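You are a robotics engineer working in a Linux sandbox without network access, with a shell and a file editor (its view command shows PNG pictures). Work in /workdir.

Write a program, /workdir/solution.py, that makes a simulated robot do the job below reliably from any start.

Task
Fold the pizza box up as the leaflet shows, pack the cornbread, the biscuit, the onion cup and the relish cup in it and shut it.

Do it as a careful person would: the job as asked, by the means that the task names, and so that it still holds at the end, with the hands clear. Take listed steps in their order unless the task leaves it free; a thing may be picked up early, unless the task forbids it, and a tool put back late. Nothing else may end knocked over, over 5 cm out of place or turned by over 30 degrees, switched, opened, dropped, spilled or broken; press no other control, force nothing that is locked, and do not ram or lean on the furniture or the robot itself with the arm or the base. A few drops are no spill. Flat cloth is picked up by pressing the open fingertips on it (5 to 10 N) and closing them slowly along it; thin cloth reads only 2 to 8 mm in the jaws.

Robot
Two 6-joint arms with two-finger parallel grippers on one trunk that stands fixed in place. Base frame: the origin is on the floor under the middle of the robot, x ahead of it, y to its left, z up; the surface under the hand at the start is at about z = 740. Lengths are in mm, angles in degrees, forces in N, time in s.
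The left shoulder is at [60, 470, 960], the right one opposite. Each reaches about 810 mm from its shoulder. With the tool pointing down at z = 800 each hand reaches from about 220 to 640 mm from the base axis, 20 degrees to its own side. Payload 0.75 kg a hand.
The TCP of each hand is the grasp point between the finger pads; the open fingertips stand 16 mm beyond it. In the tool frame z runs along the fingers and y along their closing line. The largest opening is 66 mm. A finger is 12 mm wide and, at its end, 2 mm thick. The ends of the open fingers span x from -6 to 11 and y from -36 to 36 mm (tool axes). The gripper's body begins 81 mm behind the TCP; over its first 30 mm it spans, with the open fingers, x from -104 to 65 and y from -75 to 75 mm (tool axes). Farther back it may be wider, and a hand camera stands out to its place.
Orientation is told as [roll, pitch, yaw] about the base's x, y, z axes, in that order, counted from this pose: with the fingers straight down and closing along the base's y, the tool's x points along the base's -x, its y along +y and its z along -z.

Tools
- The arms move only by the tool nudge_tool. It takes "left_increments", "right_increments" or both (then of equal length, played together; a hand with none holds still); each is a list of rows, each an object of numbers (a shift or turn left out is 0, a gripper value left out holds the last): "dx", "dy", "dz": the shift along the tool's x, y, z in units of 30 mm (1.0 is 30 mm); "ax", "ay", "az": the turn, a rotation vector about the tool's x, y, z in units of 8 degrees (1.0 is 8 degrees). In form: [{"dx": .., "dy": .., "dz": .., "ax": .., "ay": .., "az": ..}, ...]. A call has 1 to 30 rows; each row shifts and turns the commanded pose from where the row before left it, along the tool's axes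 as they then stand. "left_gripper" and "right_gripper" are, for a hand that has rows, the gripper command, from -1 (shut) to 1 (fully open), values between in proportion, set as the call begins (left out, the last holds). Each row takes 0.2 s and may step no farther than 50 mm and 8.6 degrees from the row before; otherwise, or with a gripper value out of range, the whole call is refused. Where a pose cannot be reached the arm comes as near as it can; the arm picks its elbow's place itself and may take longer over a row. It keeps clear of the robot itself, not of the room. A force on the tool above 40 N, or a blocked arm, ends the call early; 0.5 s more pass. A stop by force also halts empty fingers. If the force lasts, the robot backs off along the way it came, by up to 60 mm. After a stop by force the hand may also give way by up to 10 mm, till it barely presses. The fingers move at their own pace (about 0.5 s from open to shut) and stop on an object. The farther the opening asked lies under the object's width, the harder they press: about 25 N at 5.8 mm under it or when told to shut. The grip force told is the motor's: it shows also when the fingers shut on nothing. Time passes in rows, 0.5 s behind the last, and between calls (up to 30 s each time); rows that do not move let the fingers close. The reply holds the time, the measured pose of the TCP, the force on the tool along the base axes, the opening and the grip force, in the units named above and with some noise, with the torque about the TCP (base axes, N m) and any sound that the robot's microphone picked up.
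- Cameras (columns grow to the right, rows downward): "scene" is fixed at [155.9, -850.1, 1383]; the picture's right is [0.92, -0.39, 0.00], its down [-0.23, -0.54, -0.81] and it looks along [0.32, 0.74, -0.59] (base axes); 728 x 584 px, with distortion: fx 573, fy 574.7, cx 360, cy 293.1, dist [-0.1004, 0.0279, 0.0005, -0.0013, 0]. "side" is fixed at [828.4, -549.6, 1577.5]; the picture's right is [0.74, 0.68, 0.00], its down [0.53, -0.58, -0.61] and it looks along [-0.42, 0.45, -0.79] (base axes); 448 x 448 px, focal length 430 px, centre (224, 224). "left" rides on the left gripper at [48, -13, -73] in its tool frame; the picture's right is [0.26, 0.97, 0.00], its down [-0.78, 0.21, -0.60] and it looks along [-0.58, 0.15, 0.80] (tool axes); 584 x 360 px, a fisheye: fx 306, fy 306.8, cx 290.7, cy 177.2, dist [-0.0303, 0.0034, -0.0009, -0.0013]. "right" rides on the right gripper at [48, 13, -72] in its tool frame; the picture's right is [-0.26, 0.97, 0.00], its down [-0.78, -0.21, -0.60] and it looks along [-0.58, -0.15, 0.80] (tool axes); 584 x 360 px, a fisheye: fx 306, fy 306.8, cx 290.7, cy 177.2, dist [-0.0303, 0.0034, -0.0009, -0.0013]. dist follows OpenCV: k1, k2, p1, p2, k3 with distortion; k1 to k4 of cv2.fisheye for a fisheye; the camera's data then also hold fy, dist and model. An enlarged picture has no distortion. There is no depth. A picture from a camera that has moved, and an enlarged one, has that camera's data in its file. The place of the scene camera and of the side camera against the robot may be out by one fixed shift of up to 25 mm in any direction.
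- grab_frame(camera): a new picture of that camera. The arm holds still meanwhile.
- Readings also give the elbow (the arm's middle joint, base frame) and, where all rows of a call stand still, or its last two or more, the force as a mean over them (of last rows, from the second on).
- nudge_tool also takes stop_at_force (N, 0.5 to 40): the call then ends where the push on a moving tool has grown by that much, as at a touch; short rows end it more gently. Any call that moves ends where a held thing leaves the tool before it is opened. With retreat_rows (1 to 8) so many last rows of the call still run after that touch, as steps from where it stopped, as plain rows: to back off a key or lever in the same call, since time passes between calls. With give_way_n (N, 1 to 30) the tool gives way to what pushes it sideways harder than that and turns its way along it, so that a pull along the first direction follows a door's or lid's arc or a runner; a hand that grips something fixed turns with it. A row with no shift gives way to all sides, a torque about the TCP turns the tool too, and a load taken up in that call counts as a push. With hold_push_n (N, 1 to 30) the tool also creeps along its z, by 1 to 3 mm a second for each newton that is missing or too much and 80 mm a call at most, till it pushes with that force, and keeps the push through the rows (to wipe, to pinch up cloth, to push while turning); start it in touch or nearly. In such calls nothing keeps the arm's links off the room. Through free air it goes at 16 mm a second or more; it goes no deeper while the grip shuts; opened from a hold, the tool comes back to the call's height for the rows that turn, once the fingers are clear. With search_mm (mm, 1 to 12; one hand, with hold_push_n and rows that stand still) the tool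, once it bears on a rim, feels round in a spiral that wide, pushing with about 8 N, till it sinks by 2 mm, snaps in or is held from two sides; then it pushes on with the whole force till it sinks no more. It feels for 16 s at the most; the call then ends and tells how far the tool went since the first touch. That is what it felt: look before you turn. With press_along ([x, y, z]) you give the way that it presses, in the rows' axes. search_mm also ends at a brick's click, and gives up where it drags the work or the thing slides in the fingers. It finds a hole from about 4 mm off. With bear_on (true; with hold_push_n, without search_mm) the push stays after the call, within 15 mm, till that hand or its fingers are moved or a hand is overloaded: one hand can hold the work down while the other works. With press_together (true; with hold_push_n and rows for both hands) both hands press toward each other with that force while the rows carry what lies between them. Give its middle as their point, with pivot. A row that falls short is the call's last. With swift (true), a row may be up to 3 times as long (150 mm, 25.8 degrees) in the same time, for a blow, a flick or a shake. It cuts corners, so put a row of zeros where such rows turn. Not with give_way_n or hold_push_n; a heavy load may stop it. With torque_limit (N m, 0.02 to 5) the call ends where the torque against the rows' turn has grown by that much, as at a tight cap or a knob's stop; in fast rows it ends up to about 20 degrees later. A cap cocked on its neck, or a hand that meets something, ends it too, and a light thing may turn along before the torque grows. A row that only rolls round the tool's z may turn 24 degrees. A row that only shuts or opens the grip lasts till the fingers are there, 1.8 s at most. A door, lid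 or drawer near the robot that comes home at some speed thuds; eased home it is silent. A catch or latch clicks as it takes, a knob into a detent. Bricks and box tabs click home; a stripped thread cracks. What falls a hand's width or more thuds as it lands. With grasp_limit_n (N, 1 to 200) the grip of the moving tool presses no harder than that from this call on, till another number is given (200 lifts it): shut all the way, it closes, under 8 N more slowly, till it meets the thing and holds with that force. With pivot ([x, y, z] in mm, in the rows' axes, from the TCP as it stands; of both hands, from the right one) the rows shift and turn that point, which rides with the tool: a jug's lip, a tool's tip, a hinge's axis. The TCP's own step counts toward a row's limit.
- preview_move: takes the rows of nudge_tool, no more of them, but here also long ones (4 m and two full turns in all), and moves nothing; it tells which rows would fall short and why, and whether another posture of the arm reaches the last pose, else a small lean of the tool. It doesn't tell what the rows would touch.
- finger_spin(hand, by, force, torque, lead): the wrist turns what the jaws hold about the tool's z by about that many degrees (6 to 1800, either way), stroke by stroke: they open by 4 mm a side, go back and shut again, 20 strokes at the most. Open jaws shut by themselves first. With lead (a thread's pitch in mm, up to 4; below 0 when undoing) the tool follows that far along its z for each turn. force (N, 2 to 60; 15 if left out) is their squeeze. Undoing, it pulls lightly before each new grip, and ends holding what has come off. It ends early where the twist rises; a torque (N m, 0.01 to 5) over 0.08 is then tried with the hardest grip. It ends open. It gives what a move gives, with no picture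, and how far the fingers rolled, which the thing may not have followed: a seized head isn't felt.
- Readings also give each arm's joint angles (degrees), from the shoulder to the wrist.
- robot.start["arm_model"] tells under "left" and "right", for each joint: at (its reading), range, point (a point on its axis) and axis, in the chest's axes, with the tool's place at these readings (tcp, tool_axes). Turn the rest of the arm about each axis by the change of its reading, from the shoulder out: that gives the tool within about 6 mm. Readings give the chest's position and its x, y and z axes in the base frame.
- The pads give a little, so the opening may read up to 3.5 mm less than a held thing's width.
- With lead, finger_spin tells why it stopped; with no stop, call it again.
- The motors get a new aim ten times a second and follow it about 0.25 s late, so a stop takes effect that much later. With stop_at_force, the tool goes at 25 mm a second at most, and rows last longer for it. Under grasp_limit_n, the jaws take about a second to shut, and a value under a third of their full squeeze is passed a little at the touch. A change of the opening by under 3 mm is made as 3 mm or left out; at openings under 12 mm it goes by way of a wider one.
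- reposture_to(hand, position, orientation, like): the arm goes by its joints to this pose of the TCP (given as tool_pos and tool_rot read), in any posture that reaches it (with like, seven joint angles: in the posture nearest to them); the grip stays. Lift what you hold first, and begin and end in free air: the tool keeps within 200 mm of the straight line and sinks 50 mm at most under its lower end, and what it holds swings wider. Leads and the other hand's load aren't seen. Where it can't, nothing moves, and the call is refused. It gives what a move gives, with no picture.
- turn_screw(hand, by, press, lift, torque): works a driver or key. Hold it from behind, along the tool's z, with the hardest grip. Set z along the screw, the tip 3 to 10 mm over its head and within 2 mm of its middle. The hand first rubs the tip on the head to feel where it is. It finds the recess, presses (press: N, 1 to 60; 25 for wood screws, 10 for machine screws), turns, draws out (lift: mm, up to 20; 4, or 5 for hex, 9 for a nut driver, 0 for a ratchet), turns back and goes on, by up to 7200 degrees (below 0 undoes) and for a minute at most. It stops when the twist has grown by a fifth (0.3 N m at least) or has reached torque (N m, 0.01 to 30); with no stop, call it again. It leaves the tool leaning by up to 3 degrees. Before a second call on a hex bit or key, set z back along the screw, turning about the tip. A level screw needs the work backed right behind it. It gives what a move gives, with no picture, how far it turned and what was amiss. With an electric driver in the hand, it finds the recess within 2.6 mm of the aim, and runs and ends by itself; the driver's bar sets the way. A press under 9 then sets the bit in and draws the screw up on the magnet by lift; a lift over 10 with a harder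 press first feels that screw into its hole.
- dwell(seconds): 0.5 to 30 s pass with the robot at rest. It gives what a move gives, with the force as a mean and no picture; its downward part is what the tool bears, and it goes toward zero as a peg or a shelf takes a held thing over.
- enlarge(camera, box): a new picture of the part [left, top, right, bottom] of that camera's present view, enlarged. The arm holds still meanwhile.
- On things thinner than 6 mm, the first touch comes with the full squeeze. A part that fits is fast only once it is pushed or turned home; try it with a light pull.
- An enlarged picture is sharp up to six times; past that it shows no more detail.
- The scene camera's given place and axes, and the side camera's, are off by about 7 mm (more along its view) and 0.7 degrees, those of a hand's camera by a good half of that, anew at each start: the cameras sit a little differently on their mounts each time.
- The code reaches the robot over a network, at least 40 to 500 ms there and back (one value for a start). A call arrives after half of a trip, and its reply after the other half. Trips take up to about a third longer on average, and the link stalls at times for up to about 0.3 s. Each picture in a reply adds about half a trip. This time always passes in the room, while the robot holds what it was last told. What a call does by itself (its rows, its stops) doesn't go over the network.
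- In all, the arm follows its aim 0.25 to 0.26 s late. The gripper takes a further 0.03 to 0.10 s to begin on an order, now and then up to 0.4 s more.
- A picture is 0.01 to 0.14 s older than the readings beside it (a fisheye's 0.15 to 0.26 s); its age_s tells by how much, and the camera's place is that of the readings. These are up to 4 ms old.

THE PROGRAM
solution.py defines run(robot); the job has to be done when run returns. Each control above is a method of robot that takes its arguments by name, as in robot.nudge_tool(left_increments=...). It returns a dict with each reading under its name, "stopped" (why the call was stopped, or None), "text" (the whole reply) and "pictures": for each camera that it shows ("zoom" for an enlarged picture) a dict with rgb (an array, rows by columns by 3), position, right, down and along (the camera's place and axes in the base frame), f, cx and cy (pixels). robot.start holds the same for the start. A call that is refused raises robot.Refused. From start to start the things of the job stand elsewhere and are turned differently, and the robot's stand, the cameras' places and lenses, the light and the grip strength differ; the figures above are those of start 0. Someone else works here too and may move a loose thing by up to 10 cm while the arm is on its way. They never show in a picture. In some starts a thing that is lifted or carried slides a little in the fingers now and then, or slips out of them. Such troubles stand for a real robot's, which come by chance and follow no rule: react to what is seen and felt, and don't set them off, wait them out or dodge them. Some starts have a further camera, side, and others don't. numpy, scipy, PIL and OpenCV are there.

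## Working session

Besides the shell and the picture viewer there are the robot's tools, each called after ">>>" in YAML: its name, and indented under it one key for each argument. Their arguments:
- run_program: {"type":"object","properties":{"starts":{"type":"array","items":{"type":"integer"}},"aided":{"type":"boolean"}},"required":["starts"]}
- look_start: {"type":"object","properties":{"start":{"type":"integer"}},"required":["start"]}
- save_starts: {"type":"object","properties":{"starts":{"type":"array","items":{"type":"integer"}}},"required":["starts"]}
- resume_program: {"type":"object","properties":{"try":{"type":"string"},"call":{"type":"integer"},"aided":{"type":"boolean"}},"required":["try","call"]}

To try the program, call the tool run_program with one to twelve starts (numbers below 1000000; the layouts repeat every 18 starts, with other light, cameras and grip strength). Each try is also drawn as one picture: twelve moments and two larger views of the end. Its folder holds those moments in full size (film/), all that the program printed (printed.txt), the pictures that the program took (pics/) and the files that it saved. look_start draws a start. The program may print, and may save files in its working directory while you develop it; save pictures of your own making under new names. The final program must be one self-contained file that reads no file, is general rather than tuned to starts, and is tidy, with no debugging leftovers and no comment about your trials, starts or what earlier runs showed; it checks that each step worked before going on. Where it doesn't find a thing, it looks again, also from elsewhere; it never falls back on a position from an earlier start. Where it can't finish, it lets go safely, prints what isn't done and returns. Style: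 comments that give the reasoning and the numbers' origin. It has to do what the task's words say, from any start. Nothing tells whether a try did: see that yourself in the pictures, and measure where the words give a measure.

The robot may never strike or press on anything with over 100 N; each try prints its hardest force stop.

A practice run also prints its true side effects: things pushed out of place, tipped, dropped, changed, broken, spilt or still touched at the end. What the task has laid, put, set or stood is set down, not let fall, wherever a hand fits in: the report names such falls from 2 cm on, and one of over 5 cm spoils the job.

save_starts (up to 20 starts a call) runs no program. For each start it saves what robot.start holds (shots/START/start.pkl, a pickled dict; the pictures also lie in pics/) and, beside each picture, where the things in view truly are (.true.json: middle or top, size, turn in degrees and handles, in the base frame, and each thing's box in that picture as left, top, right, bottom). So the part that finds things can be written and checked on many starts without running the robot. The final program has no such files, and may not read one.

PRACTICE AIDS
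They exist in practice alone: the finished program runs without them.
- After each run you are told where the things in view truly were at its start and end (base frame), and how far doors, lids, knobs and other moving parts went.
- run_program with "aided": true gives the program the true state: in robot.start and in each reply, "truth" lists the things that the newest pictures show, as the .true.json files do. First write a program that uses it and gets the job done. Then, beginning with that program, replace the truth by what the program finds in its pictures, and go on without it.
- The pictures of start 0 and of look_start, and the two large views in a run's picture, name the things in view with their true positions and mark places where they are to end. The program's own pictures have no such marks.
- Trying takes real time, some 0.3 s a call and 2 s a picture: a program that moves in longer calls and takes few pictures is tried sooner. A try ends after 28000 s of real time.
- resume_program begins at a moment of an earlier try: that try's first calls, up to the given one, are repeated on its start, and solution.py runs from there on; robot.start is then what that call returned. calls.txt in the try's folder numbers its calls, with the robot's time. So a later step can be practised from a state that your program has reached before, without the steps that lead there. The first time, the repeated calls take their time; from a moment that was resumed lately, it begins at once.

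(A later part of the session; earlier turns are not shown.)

View /workdir/pics/leaf.png

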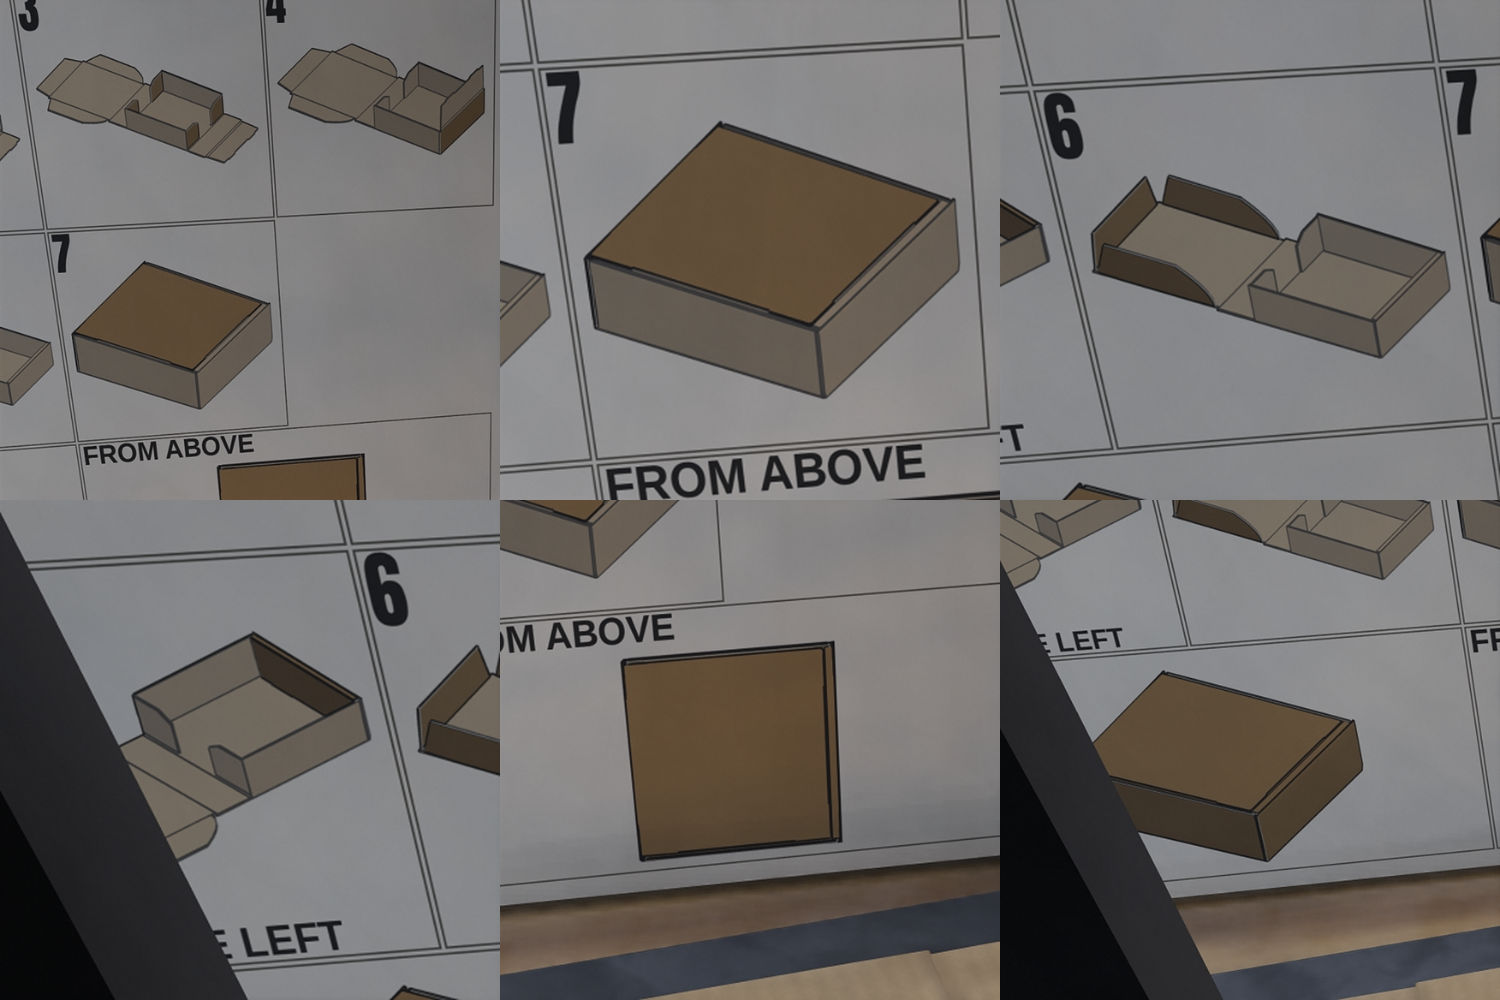

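View /workdir/pics/all0.png

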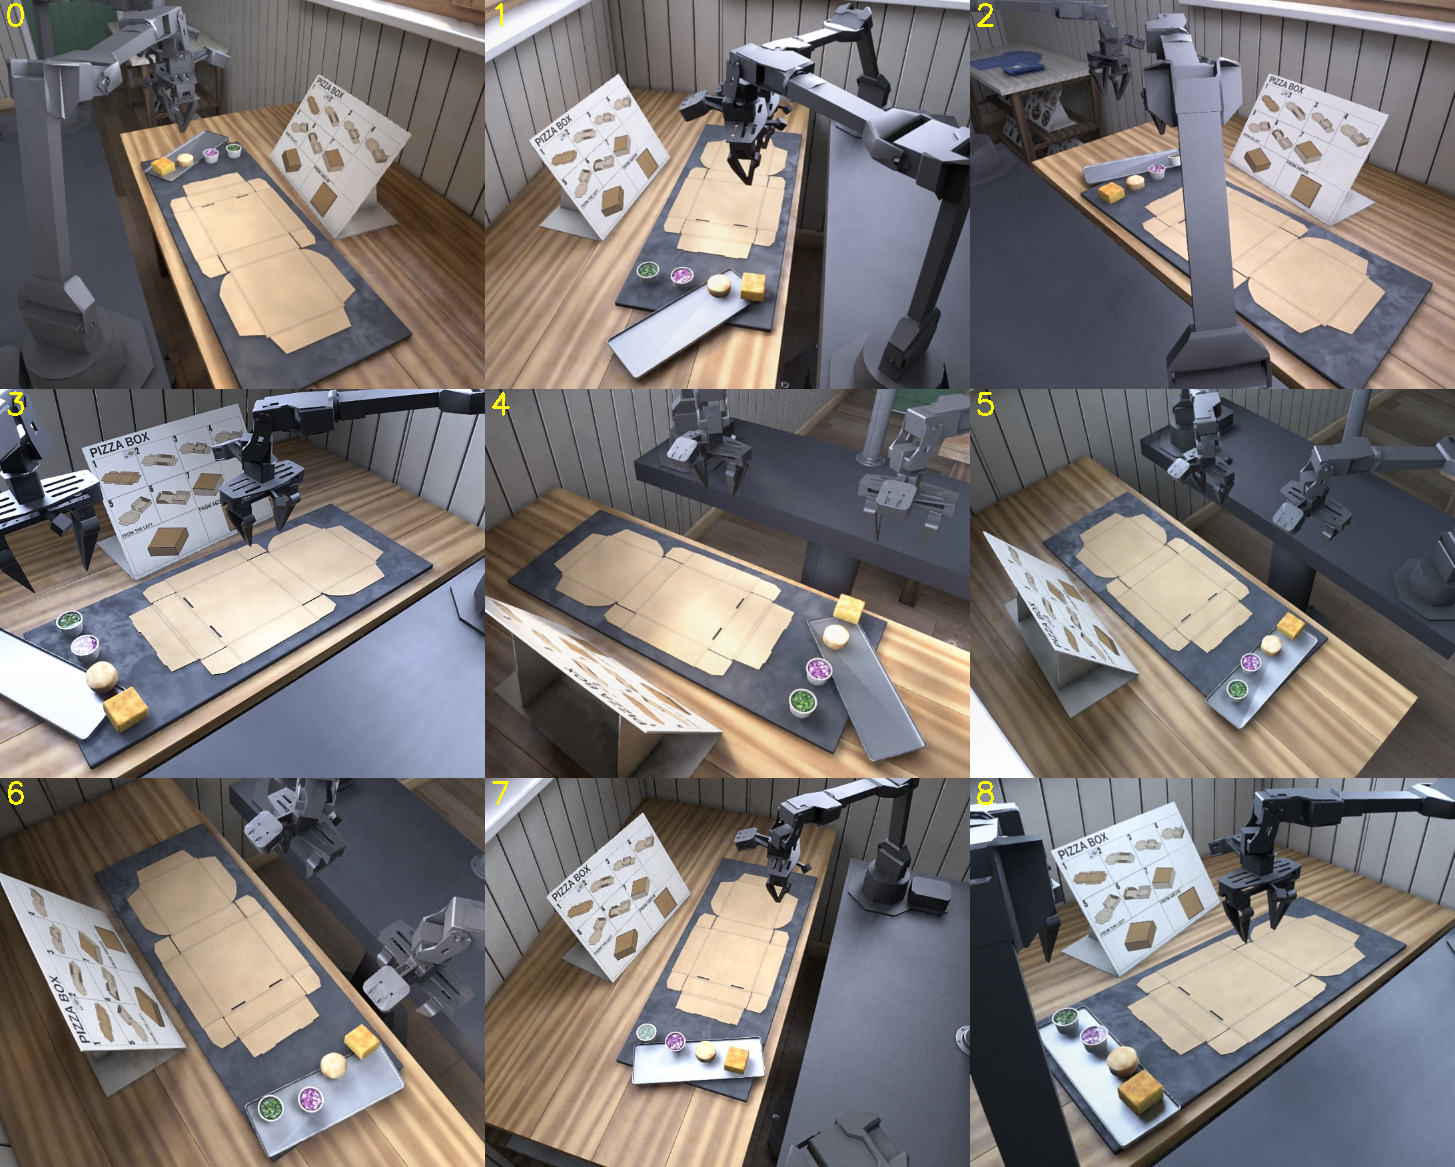

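View /workdir/pics/all1.png

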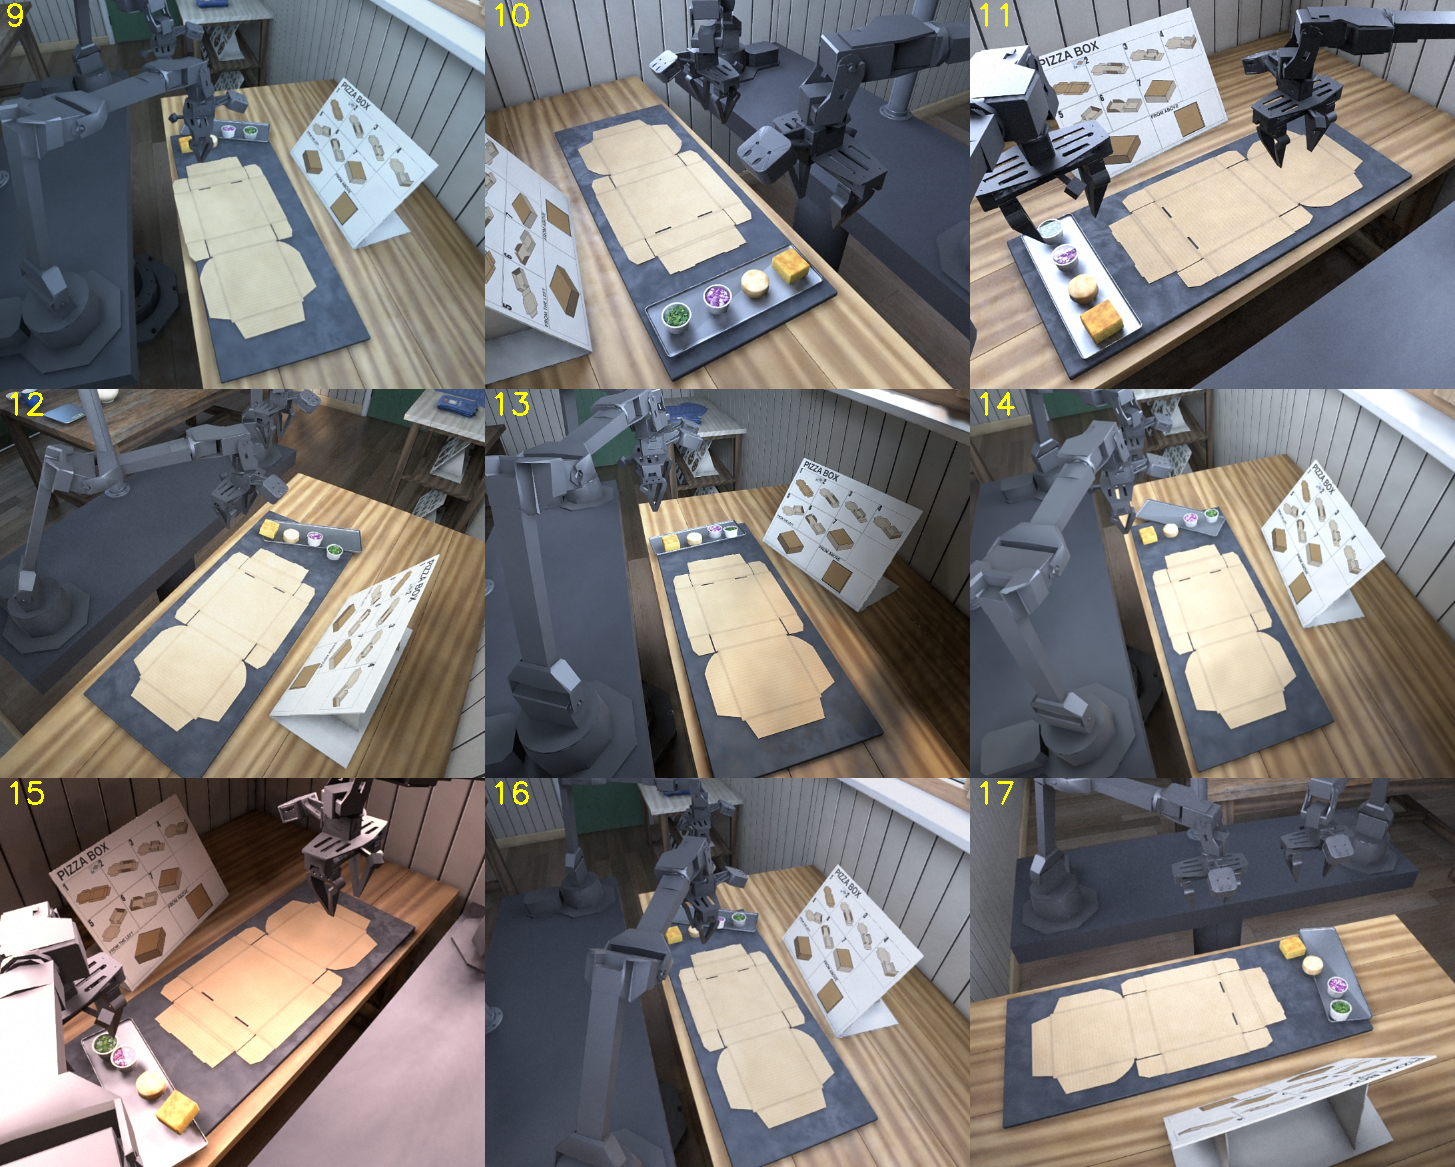

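```bash
cd /workdir; ls runs/003_start0/pics; cat runs/003_start0/calls.txt | tail -3; python3 -m pip list 2>/dev/null | head -40; python3 --version; which gcc g++ cc; python3 - <<'E'
import pickle,json,cv2,numpy as np
names={}
for i in range(18):
    s=pickle.load(open(f'shots/{i}/start.pkl','rb'))
    print(i,s['pictures']['side']['position'],s['pictures']['side']['along'], s['pictures']['scene']['f'],s['pictures']['left']['f'],s['pictures']['right']['f'],s['pictures']['left']['rgb'].shape, s['left_tool_rot'],s['right_tool_rot'])
    T={}
    for c in s['pictures']:
        for t in json.load(open(f'shots/{i}/pics/000_{c}.true.json'))['things']: T[t['name']]=t
    b=T['pizza box'];c=np.array(b['centre']);a=np.radians(b['yaw']+180);R=np.array([[np.cos(a),-np.sin(a),0],[np.sin(a),np.cos(a),0],[0,0,1]])
    for n,t in T.items():
        if 'pivot' in t: names.setdefault(n,[]).append(np.r_[(t['pivot']-c)@R,(t['centre']-c)@R,(t.get('handles',[c])[0]-c)@R,t['shut_open']])
for n in names: print(n,len(names[n]),np.round(np.mean(names[n],0),1))
print(cv2.imread('runs/003_start0/film/00_0s.png').shape)
E
```

```text
000_left.json
000_left.png
000_right.json
000_right.png
000_scene.json
000_scene.png
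000_side.json
000_side.png
001_zoom.json
001_zoom.png
002_zoom.json
002_zoom.png
003_zoom.json
003_zoom.png
004_zoom.json
004_zoom.png
005_zoom.json
005_zoom.png
006_zoom.json
006_zoom.png
007_zoom.json
007_zoom.png
009_right.json
009_right.png
7 1.8 s enlarge
8 3.7 s nudge_tool
9 3.9 s grab_frame
Python 3.13.15
0 [ 828.4 -549.6 1577.5] [-0.4153  0.4532 -0.7887] 573.0 306.0 306.0 (360, 584, 3) [0.8, 0.9, -0.1] [-1.0, 0.8, 0.3]
1 [ 863.3  535.6 1372.7] [-0.5391 -0.588  -0.603 ] 707.3 306.0 306.0 (360, 584, 3) [0.8, 1.0, -0.2] [-1.1, 0.8, 0.3]
2 [ 825.7  898.3 1508. ] [-0.3861 -0.7471 -0.5411] 581.9 306.0 306.0 (360, 584, 3) [0.5, 1.2, 0.0] [-1.1, 0.8, 0.4]
3 [ 197.6 -810.8 1400.4] [ 0.295   0.7177 -0.6308] 686.0 306.0 306.0 (360, 584, 3) [0.8, 1.0, -0.1] [-0.9, 0.9, 0.2]
4 [ 230.9  733.  1689. ] [ 0.1996 -0.6814 -0.7041] 637.4 306.0 306.0 (360, 584, 3) [0.9, 0.9, -0.2] [-0.9, 0.9, 0.3]
5 [ -81.1 -715.9 1789.3] [ 0.4146  0.5513 -0.7241] 707.3 306.0 306.0 (360, 584, 3) [0.7, 0.9, -0.1] [-1.0, 0.8, 0.3]
6 [ -45.  -811.7 1831.3] [ 0.3606  0.5355 -0.7637] 625.2 306.0 306.0 (360, 584, 3) [1.0, 0.8, -0.3] [-1.0, 0.8, 0.4]
7 [-143.1 -478.7 2080.9] [ 0.4046  0.3012 -0.8635] 707.3 306.0 306.0 (360, 584, 3) [-1.1, 1.1, 0.2] [-0.8, 0.7, 0.3]
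8 [ 450.3 -744.4 1415.6] [ 0.02    0.7487 -0.6626] 668.6 306.0 306.0 (360, 584, 3) [0.5, 1.2, -0.1] [-1.1, 0.8, 0.3]
9 [ 759.2  234.1 1590.6] [-0.3552 -0.402  -0.844 ] 507.2 306.0 306.0 (360, 584, 3) [1.0, 0.8, -0.2] [-0.8, 0.8, 0.3]
10 [  19.6 -483.6 1555.4] [ 0.4145  0.4962 -0.7629] 623.7 306.0 306.0 (360, 584, 3) [0.4, 1.0, -0.1] [-1.1, 0.8, 0.5]
11 [ 279.1 -682.1 1443.8] [ 0.224  0.702 -0.676] 675.2 306.0 306.0 (360, 584, 3) [0.6, 0.9, -0.1] [-1.1, 0.8, 0.3]
12 [ 241.   430.5 1550.2] [ 0.1793 -0.5385 -0.8233] 511.7 306.0 306.0 (360, 584, 3) [0.9, 0.7, -0.1] [-1.1, 0.8, 0.4]
13 [ 660.5  516.7 1394.1] [-0.2845 -0.6938 -0.6616] 512.7 306.0 306.0 (360, 584, 3) [0.9, 0.8, -0.2] [-1.1, 0.7, 0.3]
14 [ 390.3  552.1 1421.2] [ 0.0077 -0.7417 -0.6707] 518.7 306.0 306.0 (360, 584, 3) [1.0, 0.8, -0.3] [-1.0, 0.6, 0.2]
15 [ 124.1 -712.5 1395.4] [ 0.3921  0.6622 -0.6386] 651.4 306.0 306.0 (360, 584, 3) [0.5, 1.0, -0.1] [-1.0, 0.6, 0.3]
16 [-105.  1036.1 2006.1] [ 0.3252 -0.6194 -0.7145] 521.9 306.0 306.0 (360, 584, 3) [0.4, 1.2, -0.1] [-1.1, 0.8, 0.4]
17 [ 113.8 -603.5 1614.2] [ 0.2894  0.4895 -0.8226] 611.4 306.0 306.0 (360, 584, 3) [1.0, 0.9, -0.2] [-1.0, 0.8, 0.3]
pizza box right side 18 [-9.170e+01 -2.000e-01  0.000e+00 -1.183e+02 -1.000e-01  0.000e+00
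  0.000e+00  0.000e+00  0.000e+00  9.000e+01  0.000e+00]
pizza box right front ear 18 [-118.9   93.1    0.  -118.1  122.5    0.  -114.   145.1    0.    90.
    0. ]
pizza box front wall 18 [ -0.2  96.6   0.   -0.  123.1   0.    0.    0.    0.   90.    0. ]
pizza box right back ear 18 [-1.188e+02 -9.330e+01 -1.000e-01 -1.181e+02 -1.226e+02 -1.000e-01
 -1.137e+02 -1.453e+02 -1.000e-01  9.000e+01  0.000e+00]
pizza box inner wall 17 [-3.000e-01  1.562e+02  1.000e-01 -2.000e-01  1.826e+02  0.000e+00
 -2.000e-01  2.009e+02  0.000e+00  9.000e+01  0.000e+00]
pizza box wall top 18 [-2.000e-01  1.496e+02  1.000e-01 -2.000e-01  1.530e+02  1.000e-01
  0.000e+00  0.000e+00  0.000e+00  9.000e+01  0.000e+00]
pizza box back wall 18 [-1.000e-01 -9.670e+01 -1.000e-01 -1.000e-01 -1.232e+02 -1.000e-01
  0.000e+00  0.000e+00  0.000e+00  9.000e+01  0.000e+00]
pizza box left side 11 [ 9.140e+01 -1.000e-01  0.000e+00  1.181e+02  2.000e-01  0.000e+00
  0.000e+00  0.000e+00  0.000e+00  9.000e+01  0.000e+00]
pizza box left front ear 7 [118.4  93.    0.  117.9 122.2   0.  107.2 145.    0.   90.    0. ]
pizza box left back ear 1 [ 119.  -94.    0.  118. -123.    0.  108. -145.    0.   90.    0.]
pizza box right lid wing 4 [ -86.2 -241.7    0.  -106.9 -245.     0.  -123.1 -257.6    0.    90.
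    0. ]
pizza box lid 2 [   0.3 -150.     0.     1.1 -241.     0.     0.     0.     0.    90.
    0. ]
(400, 640, 3)which: no gcc in (/usr/local/sbin:/usr/local/bin:/usr/sbin:/usr/bin:/sbin:/bin)
which: no g++ in (/usr/local/sbin:/usr/local/bin:/usr/sbin:/usr/bin:/sbin:/bin)
which: no cc in (/usr/local/sbin:/usr/local/bin:/usr/sbin:/usr/bin:/sbin:/bin)
```

```bash
cd /workdir
mkdir -p dev; cat > dev/cam.py <<'E'
import numpy as np,cv2,json
def load(path):
    p=json.load(open(path+'.json')); p['rgb']=cv2.imread(path+'.png')[...,::-1]; return p
def project(pic,P):
    P=np.asarray(P,float); R=np.array([pic['right'],pic['down'],pic['along']],float)
    q=(P-np.asarray(pic['position'],float))@R.T
    z=np.maximum(q[...,2],1e-6); x=q[...,0]/z; y=q[...,1]/z
    d=pic.get('dist')
    if d is not None and pic.get('model')=='fisheye':
        r=np.hypot(q[...,0],q[...,1])+1e-9; t=np.arctan2(r,q[...,2]); t2=t*t
        td=t*(1+t2*(d[0]+t2*(d[1]+t2*(d[2]+t2*d[3])))); x=q[...,0]/r*td; y=q[...,1]/r*td
    elif d is not None:
        r2=x*x+y*y; k=1+r2*(d[0]+r2*(d[1]+r2*d[4]))
        x,y=x*k+2*d[2]*x*y+d[3]*(r2+2*x*x),y*k+d[2]*(r2+2*y*y)+2*d[3]*x*y
    return np.stack([pic['f']*x+pic['cx'],pic.get('fy',pic['f'])*y+pic['cy']],-1)
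E
python3 - <<'E'
import sys;sys.path.insert(0,'dev')
from cam import *
p=load('runs/002_start0/pics/007_zoom');print({k:v for k,v in p.items() if k!='rgb'})
S=2.2
ys=np.arange(-420,240,1/S);xs=np.arange(-180,180,1/S)
Y,X=np.meshgrid(ys,xs);a=np.radians(0.7)
out=[]
for f in ('007','010'):
    p=load(f'runs/002_start0/pics/{f}_zoom')
    P=np.stack([452+X*np.cos(a)-Y*np.sin(a),-150+X*np.sin(a)+Y*np.cos(a),X*0+755],-1)
    uv=project(p,P).astype(np.float32)
    im=cv2.remap(np.ascontiguousarray(p['rgb'][...,::-1]),uv[...,0],uv[...,1],cv2.INTER_CUBIC)
    out.append(im)
    m=((im[...,2].astype(int)-im[...,0])>20)&(im[...,2]>100)
    n,l=cv2.connectedComponents(m.astype(np.uint8));m=(l==l[int(180*S),int(420*S)]).astype(np.uint8)
    cs,_=cv2.findContours(m,cv2.RETR_LIST,cv2.CHAIN_APPROX_NONE)
    for c in cs:
        if len(c)>50:
            q=cv2.approxPolyDP(c,2.2,True)[:,0]
            print([(round(float(v/S-180)),round(float(u/S-420))) for u,v in q])
cv2.imwrite('pics/top.png',out[0])
E
```

```text
{'position': [155.9, -850.1, 1383.0], 'right': [0.9202, -0.3914, 0.0], 'down': [-0.231, -0.5432, -0.8072], 'along': [0.3159, 0.7428, -0.5903], 'f': 1012.5, 'cx': 289.3, 'cy': 94.9, 'age_s': 0.104}
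[(27, 82), (28, 85), (64, 85), (63, 82)]
[(-74, 82), (-73, 85), (-39, 85), (-38, 84), (-40, 81)]
[(-100, 86), (-100, 106), (-98, 91)]
[(-90, 201), (-91, 200), (-93, 195), (-95, 145), (-100, 141), (-103, 147), (-138, 146), (-142, 140), (-149, 125), (-149, 88), (-151, 85), (-151, 75), (-151, -102), (-149, -103), (-149, -139), (-139, -161), (-101, -161), (-100, -103), (-99, -102), (-97, -107), (-98, -159), (-94, -160), (-94, -163), (-103, -165), (-120, -181), (-129, -194), (-138, -212), (-138, -316), (-94, -335), (-93, -341), (-87, -342), (-75, -386), (66, -385), (78, -343), (79, -341), (84, -340), (84, -334), (127, -317), (129, -312), (128, -211), (119, -194), (110, -180), (100, -170), (92, -165), (84, -163), (83, -160), (88, -156), (87, -104), (89, -101), (90, -102), (91, -160), (128, -160), (139, -140), (139, -102), (141, -95), (140, 81), (138, 89), (138, 128), (127, 147), (92, 147), (90, 145), (89, 139), (89, 143), (85, 144), (84, 145), (81, 196), (79, 201), (66, 201), (60, 204), (32, 204), (25, 201), (-34, 200), (-41, 204), (-70, 204), (-75, 201)]
[(78, 98), (79, 150), (80, 153), (81, 99)]
[(17, 96), (45, 98), (53, 97), (55, 95), (53, 92), (39, 91), (21, 92), (18, 94)]
[(-85, 95), (-84, 98), (-49, 98), (-48, 97), (-50, 93), (-79, 93)]
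[(-110, 112), (-111, 118), (-110, 130)]
[(-89, -378), (51, -379), (54, -375), (65, -335), (70, -334), (72, -327), (112, -311), (115, -309), (116, -207), (107, -188), (99, -175), (86, -161), (73, -156), (72, -150), (75, -149), (76, -96), (77, -93), (80, -94), (80, -152), (117, -153), (127, -133), (128, -94), (130, -91), (130, 23), (131, 50), (131, 93), (129, 100), (130, 137), (119, 157), (86, 159), (83, 158), (81, 154), (75, 157), (73, 212), (70, 214), (57, 214), (49, 217), (36, 217), (22, 217), (17, 214), (-46, 215), (-53, 218), (-79, 218), (-84, 215), (-100, 215), (-101, 213), (-104, 160), (-105, 157), (-110, 156), (-110, 132), (-111, 132), (-110, 156), (-111, 159), (-115, 160), (-148, 160), (-151, 156), (-159, 141), (-159, 100), (-161, 95), (-163, -85), (-160, -94), (-161, -127), (-153, -147), (-149, -150), (-113, -150), (-113, -92), (-111, -91), (-109, -94), (-109, -109), (-110, -116), (-110, -143), (-109, -147), (-105, -151), (-106, -154), (-114, -156), (-123, -162), (-132, -171), (-150, -203), (-152, -307), (-107, -327), (-107, -332), (-105, -334), (-102, -334), (-100, -336), (-93, -366)]
```

View /workdir/pics/top.png

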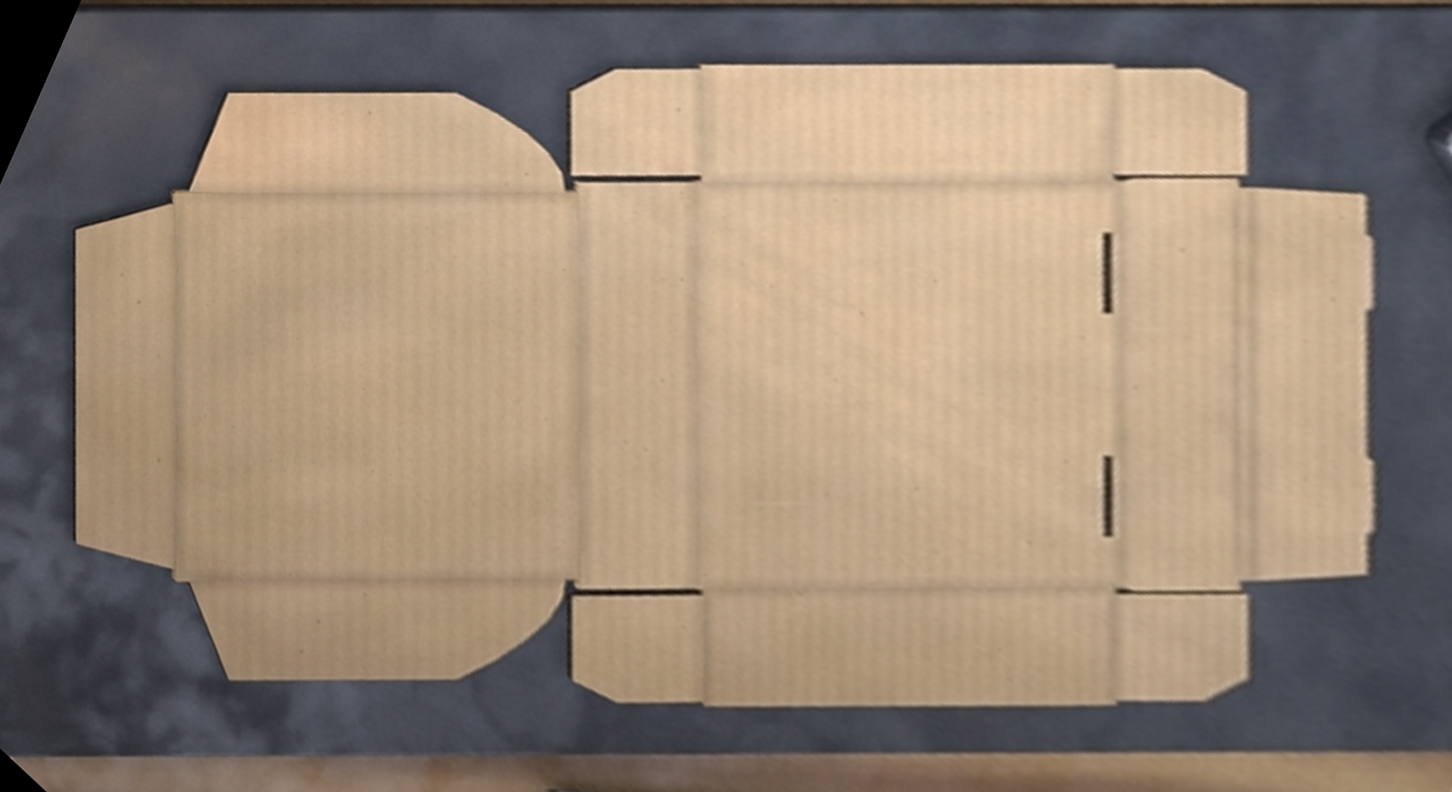

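```bash
cd /workdir
cat > solution.py <<'E'
import numpy as np
from scipy.spatial.transform import Rotation as Ro
R0=np.diag([-1.,1,-1])
def rot(r): return Ro.from_euler('xyz',r,degrees=True).as_matrix()@R0
def run(robot):
    s=robot.start
    p=np.array(s['right_tool_pos']);R=rot(s['right_tool_rot'])
    def go(d,n=None,**k):
        nonlocal p
        d=np.array(d,float); n=n or max(1,int(np.ceil(np.linalg.norm(d)/20)))
        t=R.T@d/n/30
        r=robot.nudge_tool(right_increments=[dict(dx=t[0],dy=t[1],dz=t[2])]*n,**k)
        p=p+d
        print(r['clock'],d,np.round(p,1),np.round(r['right_tool_pos']-p,1),r['right_tool_rot'],r['right_contact_force'],r['right_opening'],r['stopped'])
        return r
    for i in range(3): go([0,0,0])
    go([0,0,0],4,right_gripper=-1)
    robot.grab_frame(camera='right')
    go([110,-30,-150])
    robot.grab_frame(camera='right')
    for i in range(2): go([0,0,0])
    for ax in range(3):
        for sg in (1,-1):
            for i in range(5): go(np.eye(3)[ax]*2*sg)
    go([0,0,-100])
    for i in range(14): r=go([0,0,-3])
    print(r['text'])
    robot.grab_frame(camera='right')
    robot.enlarge(camera='scene',box=[260,180,460,380])
    robot.enlarge(camera='side',box=[140,140,290,290])
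    for i in range(14): r=go([0,0,3])
    go([0,0,0],4,right_gripper=1)
    robot.enlarge(camera='scene',box=[260,180,460,380])
    robot.enlarge(camera='side',box=[140,140,290,290])
    print(robot.preview_move(right_increments=[dict(dx=0)])['text'])
    print('\n'*3000)
E
```

```text
(no output)
```

>>> run_program:
  starts: [0]
  aided: true

```text
start 0: the program ran to its end; ended at 67 s after 75 calls; force stops 0; side effects: none; picture: runs/004_start0/film.png
truly, at the start (base frame, mm): pizza box middle [452.0, -150.0, 753.0], turned -179.0 degrees; cornbread middle [334.0, 158.0, 770.0], turned -68.0 degrees; pizza box inside top [452.0, -151.0, 755.0], turned -179.0 degrees; biscuit middle [406.0, 170.0, 769.0], turned 103.0 degrees; onion cup middle [490.0, 164.0, 766.0], turned 91.0 degrees; relish cup middle [569.0, 165.0, 766.0], turned 91.0 degrees; sheet pan middle [435.0, 220.0, 757.0], turned 126.0 degrees; pizza box right side middle [334.0, -151.0, 753.0], turned to 0.0 degrees (shut 90.0, open 0.0); pizza box right front ear middle [333.0, -29.0, 753.0], turned to -0.0 degrees (shut 90.0, open 0.0); black packing board middle [453.0, -171.0, 746.0], turned -89.0 degrees; pizza box front wall middle [451.0, -26.0, 753.0], turned to -0.0 degrees (shut 90.0, open 0.0); pizza box right back ear middle [336.0, -274.0, 753.0], turned to 0.0 degrees (shut 90.0, open 0.0); pizza box inner wall middle [450.0, 33.0, 753.0], turned to 0.0 degrees (shut 90.0, open 0.0); pizza box wall top middle [451.0, 3.0, 753.0], turned to -0.0 degrees (shut 90.0, open 0.0); pizza box back wall middle [454.0, -273.0, 753.0], turned to -0.0 degrees (shut 90.0, open 0.0); pizza box left side middle [570.0, -148.0, 753.0], turned to 0.0 degrees (shut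 90.0, open 0.0)
truly, at the end (base frame, mm): pizza box middle [453.0, -149.0, 753.0], turned -179.0 degrees; cornbread middle [334.0, 158.0, 770.0], turned -68.0 degrees; pizza box inside top [453.0, -151.0, 755.0], turned -179.0 degrees; biscuit middle [406.0, 170.0, 769.0], turned 103.0 degrees; onion cup middle [490.0, 164.0, 766.0], turned 91.0 degrees; relish cup middle [569.0, 165.0, 766.0], turned 91.0 degrees; black packing board middle [453.0, -171.0, 746.0], turned -89.0 degrees; pizza box right side middle [335.0, -150.0, 753.0], turned to 0.0 degrees (shut 90.0, open 0.0); pizza box front wall middle [452.0, -26.0, 753.0], turned to 0.0 degrees (shut 90.0, open 0.0); pizza box back wall middle [455.0, -272.0, 753.0], turned to -0.0 degrees (shut 90.0, open 0.0); pizza box left side middle [571.0, -148.0, 754.0], turned to 0.0 degrees (shut 90.0, open 0.0); pizza box wall top middle [451.0, 4.0, 753.0], turned to -0.0 degrees (shut 90.0, open 0.0); pizza box right front ear middle [334.0, -28.0, 754.0], turned to 0.0 degrees (shut 90.0, open 0.0); pizza box right back ear middle [337.0, -273.0, 754.0], turned to 0.0 degrees (shut 90.0, open 0.0); pizza box left front ear middle [570.0, -25.0, 754.0], turned to 0.0 degrees (shut 90.0, open 0.0); pizza box left back ear middle [573.0, -270.0, 754.0], turned to 0.0 degrees (shut 90.0, open 0.0)
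truly, parts that move: pizza box right side turns from 90 (shut) to 0 (open) degrees: 0 at the start, 0 to 0 on the way, 0 at the end; pizza box right front ear turns from 90 (shut) to 0 (open) degrees: -0 at the start, -0 to -0 on the way, 0 at the end; pizza box front wall turns from 90 (shut) to 0 (open) degrees: -0 at the start, -0 to -0 on the way, 0 at the end; pizza box right back ear turns from 90 (shut) to 0 (open) degrees: 0 at the start, 0 to 0 on the way, 0 at the end; pizza box inner wall turns from 90 (shut) to 0 (open) degrees: 0 at the start, 0 to 0 on the way, -0 at the end; pizza box wall top turns from 90 (shut) to 0 (open) degrees: -0 at the start, -0 to -0 on the way, -0 at the end; pizza box back wall turns from 90 (shut) to 0 (open) degrees: -0 at the start, -0 to -0 on the way, -0 at the end; pizza box left side turns from 90 (shut) to 0 (open) degrees: 0 at the start, 0 to 0 on the way, 0 at the end
```

```bash
cd /workdir; d=$(ls -d runs/* | tail -1); grep -v '^$' $d/printed.txt; ls $d/pics | grep png
```

```text
1.4 [0. 0. 0.] [ 331.9 -118.9 1041. ] [ 0.4  0.5 -0.1] [-0.8, 0.7, 0.3] [3.3, 5.2, 3.0] 66.0 None
2.2 [0. 0. 0.] [ 331.9 -118.9 1041. ] [ 0.4  0.5 -0.2] [-0.8, 0.7, 0.3] [4.1, 4.6, 3.0] 66.0 None
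3.1 [0. 0. 0.] [ 331.9 -118.9 1041. ] [ 0.3  0.4 -0.3] [-0.8, 0.7, 0.3] [4.1, 4.7, 1.7] 66.0 None
5.0 [0. 0. 0.] [ 331.9 -118.9 1041. ] [ 0.3 -0.2 -0.3] [-1.0, 0.7, 0.3] [0.4, 0.7, 0.8] 0.0 None
8.0 [ 110.  -30. -150.] [ 441.9 -148.9  891. ] [-4.  -1.3  2.3] [-1.0, 1.4, 0.2] [-9.8, -6.8, -0.4] 0.0 None
9.1 [0. 0. 0.] [ 441.9 -148.9  891. ] [-3.7 -1.   2.4] [-0.9, 1.3, 0.2] [-8.5, -7.7, 0.4] 0.0 None
10.0 [0. 0. 0.] [ 441.9 -148.9  891. ] [-3.5 -0.9  2.5] [-0.9, 1.3, 0.2] [-8.7, -6.8, -0.6] 0.0 None
11.1 [2. 0. 0.] [ 443.9 -148.9  891. ] [-3.8  0.3  1.8] [-0.8, 1.2, 0.3] [-10.4, -7.5, -0.9] 0.0 None
12.0 [2. 0. 0.] [ 445.9 -148.9  891. ] [-3.7  1.5  2.1] [-0.8, 1.2, 0.4] [-9.4, -7.2, -1.1] 0.0 None
12.9 [2. 0. 0.] [ 447.9 -148.9  891. ] [-3.1  1.2  1.1] [-0.8, 1.2, 0.3] [-9.8, -6.7, -0.9] 0.0 None
13.7 [2. 0. 0.] [ 449.9 -148.9  891. ] [-3.3  1.7  1.3] [-0.8, 1.2, 0.3] [-10.2, -8.2, -0.8] 0.0 None
14.6 [2. 0. 0.] [ 451.9 -148.9  891. ] [-3.3  0.8  0.6] [-0.8, 1.2, 0.3] [-10.6, -7.4, -0.7] 0.0 None
15.5 [-2. -0. -0.] [ 449.9 -148.9  891. ] [-1.   0.9  0.6] [-0.8, 1.2, 0.3] [-0.9, 0.3, 1.2] 0.0 None
16.4 [-2. -0. -0.] [ 447.9 -148.9  891. ] [ 1.   0.8 -0.6] [-0.7, 1.1, 0.3] [7.0, 4.6, 1.5] 0.0 None
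17.2 [-2. -0. -0.] [ 445.9 -148.9  891. ] [ 1.9  0.  -2.5] [-0.9, 1.3, 0.3] [7.0, 6.1, 0.1] 0.0 None
18.1 [-2. -0. -0.] [ 443.9 -148.9  891. ] [ 2.3 -0.6 -4.3] [-1.0, 1.5, 0.3] [9.5, 6.7, -0.1] 0.0 None
18.9 [-2. -0. -0.] [ 441.9 -148.9  891. ] [ 2.5 -1.4 -7.1] [-1.2, 1.7, 0.3] [11.2, 7.4, -0.4] 0.0 None
19.9 [0. 2. 0.] [ 441.9 -146.9  891. ] [ 0.6 -1.8 -7.7] [-1.2, 1.7, 0.3] [5.1, 4.2, -2.5] 0.0 None
20.7 [0. 2. 0.] [ 441.9 -144.9  891. ] [-0.1 -3.3 -7.3] [-1.3, 1.8, 0.3] [-0.9, -1.9, -2.3] 0.0 None
21.6 [0. 2. 0.] [ 441.9 -142.9  891. ] [-0.1 -3.4 -5.4] [-1.2, 1.7, 0.3] [-4.6, -5.4, -1.4] 0.0 None
22.5 [0. 2. 0.] [ 441.9 -140.9  891. ] [-0.1 -3.2 -2.8] [-1.0, 1.4, 0.3] [-7.2, -7.8, -0.9] 0.0 None
23.4 [0. 2. 0.] [ 441.9 -138.9  891. ] [ 0.9 -2.9  0.6] [-0.8, 1.2, 0.3] [-9.0, -9.1, -1.0] 0.0 None
24.3 [-0. -2. -0.] [ 441.9 -140.9  891. ] [1.4 0.1 0.9] [-0.7, 1.1, 0.3] [-3.5, -2.7, 1.5] 0.0 None
25.2 [-0. -2. -0.] [ 441.9 -142.9  891. ] [1.5 2.3 0.8] [-0.7, 1.1, 0.3] [2.0, 1.3, 1.2] 0.0 None
26.1 [-0. -2. -0.] [ 441.9 -144.9  891. ] [ 1.2  3.9 -0.4] [-0.7, 1.1, 0.3] [5.3, 5.8, 0.9] 0.0 None
27.0 [-0. -2. -0.] [ 441.9 -146.9  891. ] [ 0.   4.3 -2.8] [-0.9, 1.4, 0.3] [7.8, 7.2, 1.1] 0.0 None
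27.9 [-0. -2. -0.] [ 441.9 -148.9  891. ] [-0.6  3.4 -5.8] [-1.2, 1.7, 0.3] [9.6, 9.8, -0.4] 0.0 None
28.8 [0. 0. 2.] [ 441.9 -148.9  893. ] [-0.5  3.  -7.2] [-1.2, 1.6, 0.3] [8.7, 7.7, -2.2] 0.0 None
29.6 [0. 0. 2.] [ 441.9 -148.9  895. ] [-0.5  2.6 -6.9] [-1.1, 1.6, 0.3] [9.5, 8.5, -1.6] 0.0 None
30.5 [0. 0. 2.] [ 441.9 -148.9  897. ] [-1.3  1.8 -8.7] [-1.2, 1.8, 0.3] [5.7, 5.9, -2.8] 0.0 None
31.4 [0. 0. 2.] [ 441.9 -148.9  899. ] [ -2.    1.2 -10.1] [-1.4, 2.0, 0.3] [3.4, 3.6, -2.6] 0.0 None
32.2 [0. 0. 2.] [ 441.9 -148.9  901. ] [ -3.    0.4 -11.4] [-1.6, 2.2, 0.3] [-0.1, -0.3, -3.5] 0.0 None
33.1 [-0. -0. -2.] [ 441.9 -148.9  899. ] [-3.   0.3 -9.1] [-1.6, 2.2, 0.3] [-0.5, -1.8, -3.9] 0.0 None
34.0 [-0. -0. -2.] [ 441.9 -148.9  897. ] [-1.6  1.2 -6.9] [-1.3, 1.9, 0.3] [6.3, 6.1, -1.4] 0.0 None
34.9 [-0. -0. -2.] [ 441.9 -148.9  895. ] [-0.9  1.7 -4.8] [-1.1, 1.6, 0.3] [6.1, 5.0, -1.3] 0.0 None
35.8 [-0. -0. -2.] [ 441.9 -148.9  893. ] [ 0.1  2.5 -2.8] [-0.9, 1.4, 0.3] [4.8, 5.1, 0.2] 0.0 None
36.6 [-0. -0. -2.] [ 441.9 -148.9  891. ] [ 0.5  2.8 -2.1] [-0.7, 1.2, 0.3] [6.7, 4.6, 1.8] 0.0 None
38.3 [   0.    0. -100.] [ 441.9 -148.9  791. ] [1.5 3.1 6.5] [-0.3, 0.6, 0.3] [1.9, 0.6, 2.8] 0.0 None
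39.2 [ 0.  0. -3.] [ 441.9 -148.9  788. ] [1.  2.8 5.6] [-0.3, 0.6, 0.3] [1.6, 1.6, 3.6] 0.0 None
40.1 [ 0.  0. -3.] [ 441.9 -148.9  785. ] [0.7 2.5 5.1] [-0.4, 0.7, 0.3] [-0.5, 0.6, 2.8] 0.0 None
40.9 [ 0.  0. -3.] [ 441.9 -148.9  782. ] [1.4 3.  5.2] [-0.3, 0.6, 0.3] [1.3, 1.3, 3.4] 0.0 None
41.8 [ 0.  0. -3.] [ 441.9 -148.9  779. ] [0.5 2.3 3. ] [-0.5, 0.9, 0.2] [-2.4, -2.9, 2.0] 0.0 None
42.7 [ 0.  0. -3.] [ 441.9 -148.9  776. ] [0.6 2.3 2.6] [-0.6, 0.9, 0.2] [-3.3, -2.6, 2.5] 0.0 None
43.6 [ 0.  0. -3.] [ 441.9 -148.9  773. ] [0.4 2.1 3.9] [-0.6, 0.9, 0.2] [-2.4, -3.2, 3.0] 0.0 None
44.5 [ 0.  0. -3.] [ 441.9 -148.9  770. ] [0.6 2.3 4.8] [-0.6, 0.9, 0.2] [-2.2, -1.8, 1.7] 0.0 None
45.4 [ 0.  0. -3.] [ 441.9 -148.9  767. ] [1.8 3.1 5.8] [-0.3, 0.6, 0.2] [0.5, 0.9, 2.2] 0.0 None
46.2 [ 0.  0. -3.] [ 441.9 -148.9  764. ] [1.4 2.8 7. ] [-0.4, 0.7, 0.2] [-1.0, -2.5, 6.7] 0.0 None
47.1 [ 0.  0. -3.] [ 441.9 -148.9  761. ] [ 1.5  2.8 10. ] [-0.4, 0.7, 0.2] [-3.9, -4.3, 9.8] 0.0 None
48.0 [ 0.  0. -3.] [ 441.9 -148.9  758. ] [ 1.6  2.9 12.9] [-0.4, 0.6, 0.2] [-6.0, -6.7, 14.2] 0.0 None
48.9 [ 0.  0. -3.] [ 441.9 -148.9  755. ] [ 1.8  3.  15.9] [-0.3, 0.6, 0.2] [-8.9, -7.6, 19.4] 0.0 None
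49.8 [ 0.  0. -3.] [ 441.9 -148.9  752. ] [ 2.3  3.7 18.7] [-0.2, 0.5, 0.2] [-6.3, -6.2, 21.1] 0.0 None
50.6 [ 0.  0. -3.] [ 441.9 -148.9  749. ] [ 2.5  3.8 21.7] [-0.2, 0.4, 0.2] [-12.0, -9.3, 24.8] 0.0 None
clock: 50.6
left_tool_pos: [366.8, 200.8, 1024.2]
left_tool_rot: [0.8, 1.2, -0.1]
left_contact_force: [0.2, -0.6, -0.2]
left_torque: [0.03, -0.02, 0.02]
left_opening: 66.0
left_grasp_force: 0.0
left_joint angles: [41.2, 10.6, 0.0, 83.3, 0.2, 87.6, 41.0]
left_elbow: [145.1, 394.9, 1243.9]
right_tool_pos: [444.4, -145.1, 770.7]
right_tool_rot: [-0.2, 0.4, 0.2]
right_contact_force: [-12.0, -9.3, 24.8]
right_torque: [-0.32, 0.48, 0.02]
right_opening: 0.0
right_grasp_force: 18.4
right_joint angles: [40.1, 44.4, 0.0, 78.3, 0.2, 57.8, 39.7]
right_elbow: [253.0, -307.2, 1133.1]
right joints allow a turn about the tool's z of: [130.0, -210.0]
chest position: [-0.4, 0.1, 959.9]
chest axes: [[1.0, 0.0, 0.0005], [0.0, 1.0, 0.0], [-0.0005, 0.0, 1.0]]
52.3 [0. 0. 3.] [ 441.9 -148.9  752. ] [ 2.7  4.  18.7] [-0.1, 0.4, 0.2] [-9.5, -7.3, 21.2] 0.0 None
53.2 [0. 0. 3.] [ 441.9 -148.9  755. ] [ 2.7  4.1 15.7] [-0.1, 0.4, 0.2] [-10.2, -7.9, 16.8] 0.0 None
54.0 [0. 0. 3.] [ 441.9 -148.9  758. ] [ 2.7  4.2 12.7] [-0.1, 0.4, 0.2] [-2.1, -2.8, 13.0] 0.0 None
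54.9 [0. 0. 3.] [ 441.9 -148.9  761. ] [2.7 4.2 9.8] [-0.1, 0.4, 0.2] [-3.7, -2.4, 10.0] 0.0 None
55.8 [0. 0. 3.] [ 441.9 -148.9  764. ] [2.6 4.2 6.8] [-0.1, 0.4, 0.2] [-2.5, -1.0, 7.3] 0.0 None
56.7 [0. 0. 3.] [ 441.9 -148.9  767. ] [2.6 4.2 3.8] [-0.1, 0.4, 0.2] [1.7, 1.0, 3.1] 0.0 None
57.6 [0. 0. 3.] [ 441.9 -148.9  770. ] [1.1 2.7 0.8] [-0.5, 0.9, 0.2] [3.1, 2.4, -1.0] 0.0 None
58.7 [0. 0. 3.] [ 441.9 -148.9  773. ] [-0.2  1.7 -2.1] [-0.8, 1.2, 0.2] [0.5, 1.2, -0.8] 0.0 None
59.6 [0. 0. 3.] [ 441.9 -148.9  776. ] [-1.2  0.8 -4.7] [-1.0, 1.5, 0.2] [-0.8, 0.2, -1.7] 0.0 None
60.5 [0. 0. 3.] [ 441.9 -148.9  779. ] [-1.8  0.3 -7.7] [-1.2, 1.7, 0.2] [4.2, 3.4, -3.6] 0.0 None
61.4 [0. 0. 3.] [ 441.9 -148.9  782. ] [-2.5 -0.2 -9.6] [-1.4, 1.9, 0.2] [5.0, 4.5, -4.9] 0.0 None
62.2 [0. 0. 3.] [ 441.9 -148.9  785. ] [-2.7 -0.3 -9.8] [-1.3, 1.9, 0.2] [4.6, 4.2, -4.5] 0.0 None
63.1 [0. 0. 3.] [ 441.9 -148.9  788. ] [ -2.8  -0.2 -10.1] [-1.4, 1.9, 0.2] [4.7, 3.7, -4.6] 0.0 None
64.0 [0. 0. 3.] [ 441.9 -148.9  791. ] [-2.4 -0.1 -9. ] [-1.2, 1.8, 0.2] [6.3, 7.1, -5.0] 0.0 None
66.3 [0. 0. 0.] [ 441.9 -148.9  791. ] [-2.8 -0.6 -9.1] [-1.4, 1.9, 0.2] [-2.6, -1.3, 0.4] 65.6 None
every row is in reach
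000_left.png
000_right.png
000_scene.png
000_side.png
005_right.png
008_right.png
064_right.png
065_zoom.png
066_zoom.png
085_zoom.png
086_zoom.png
```

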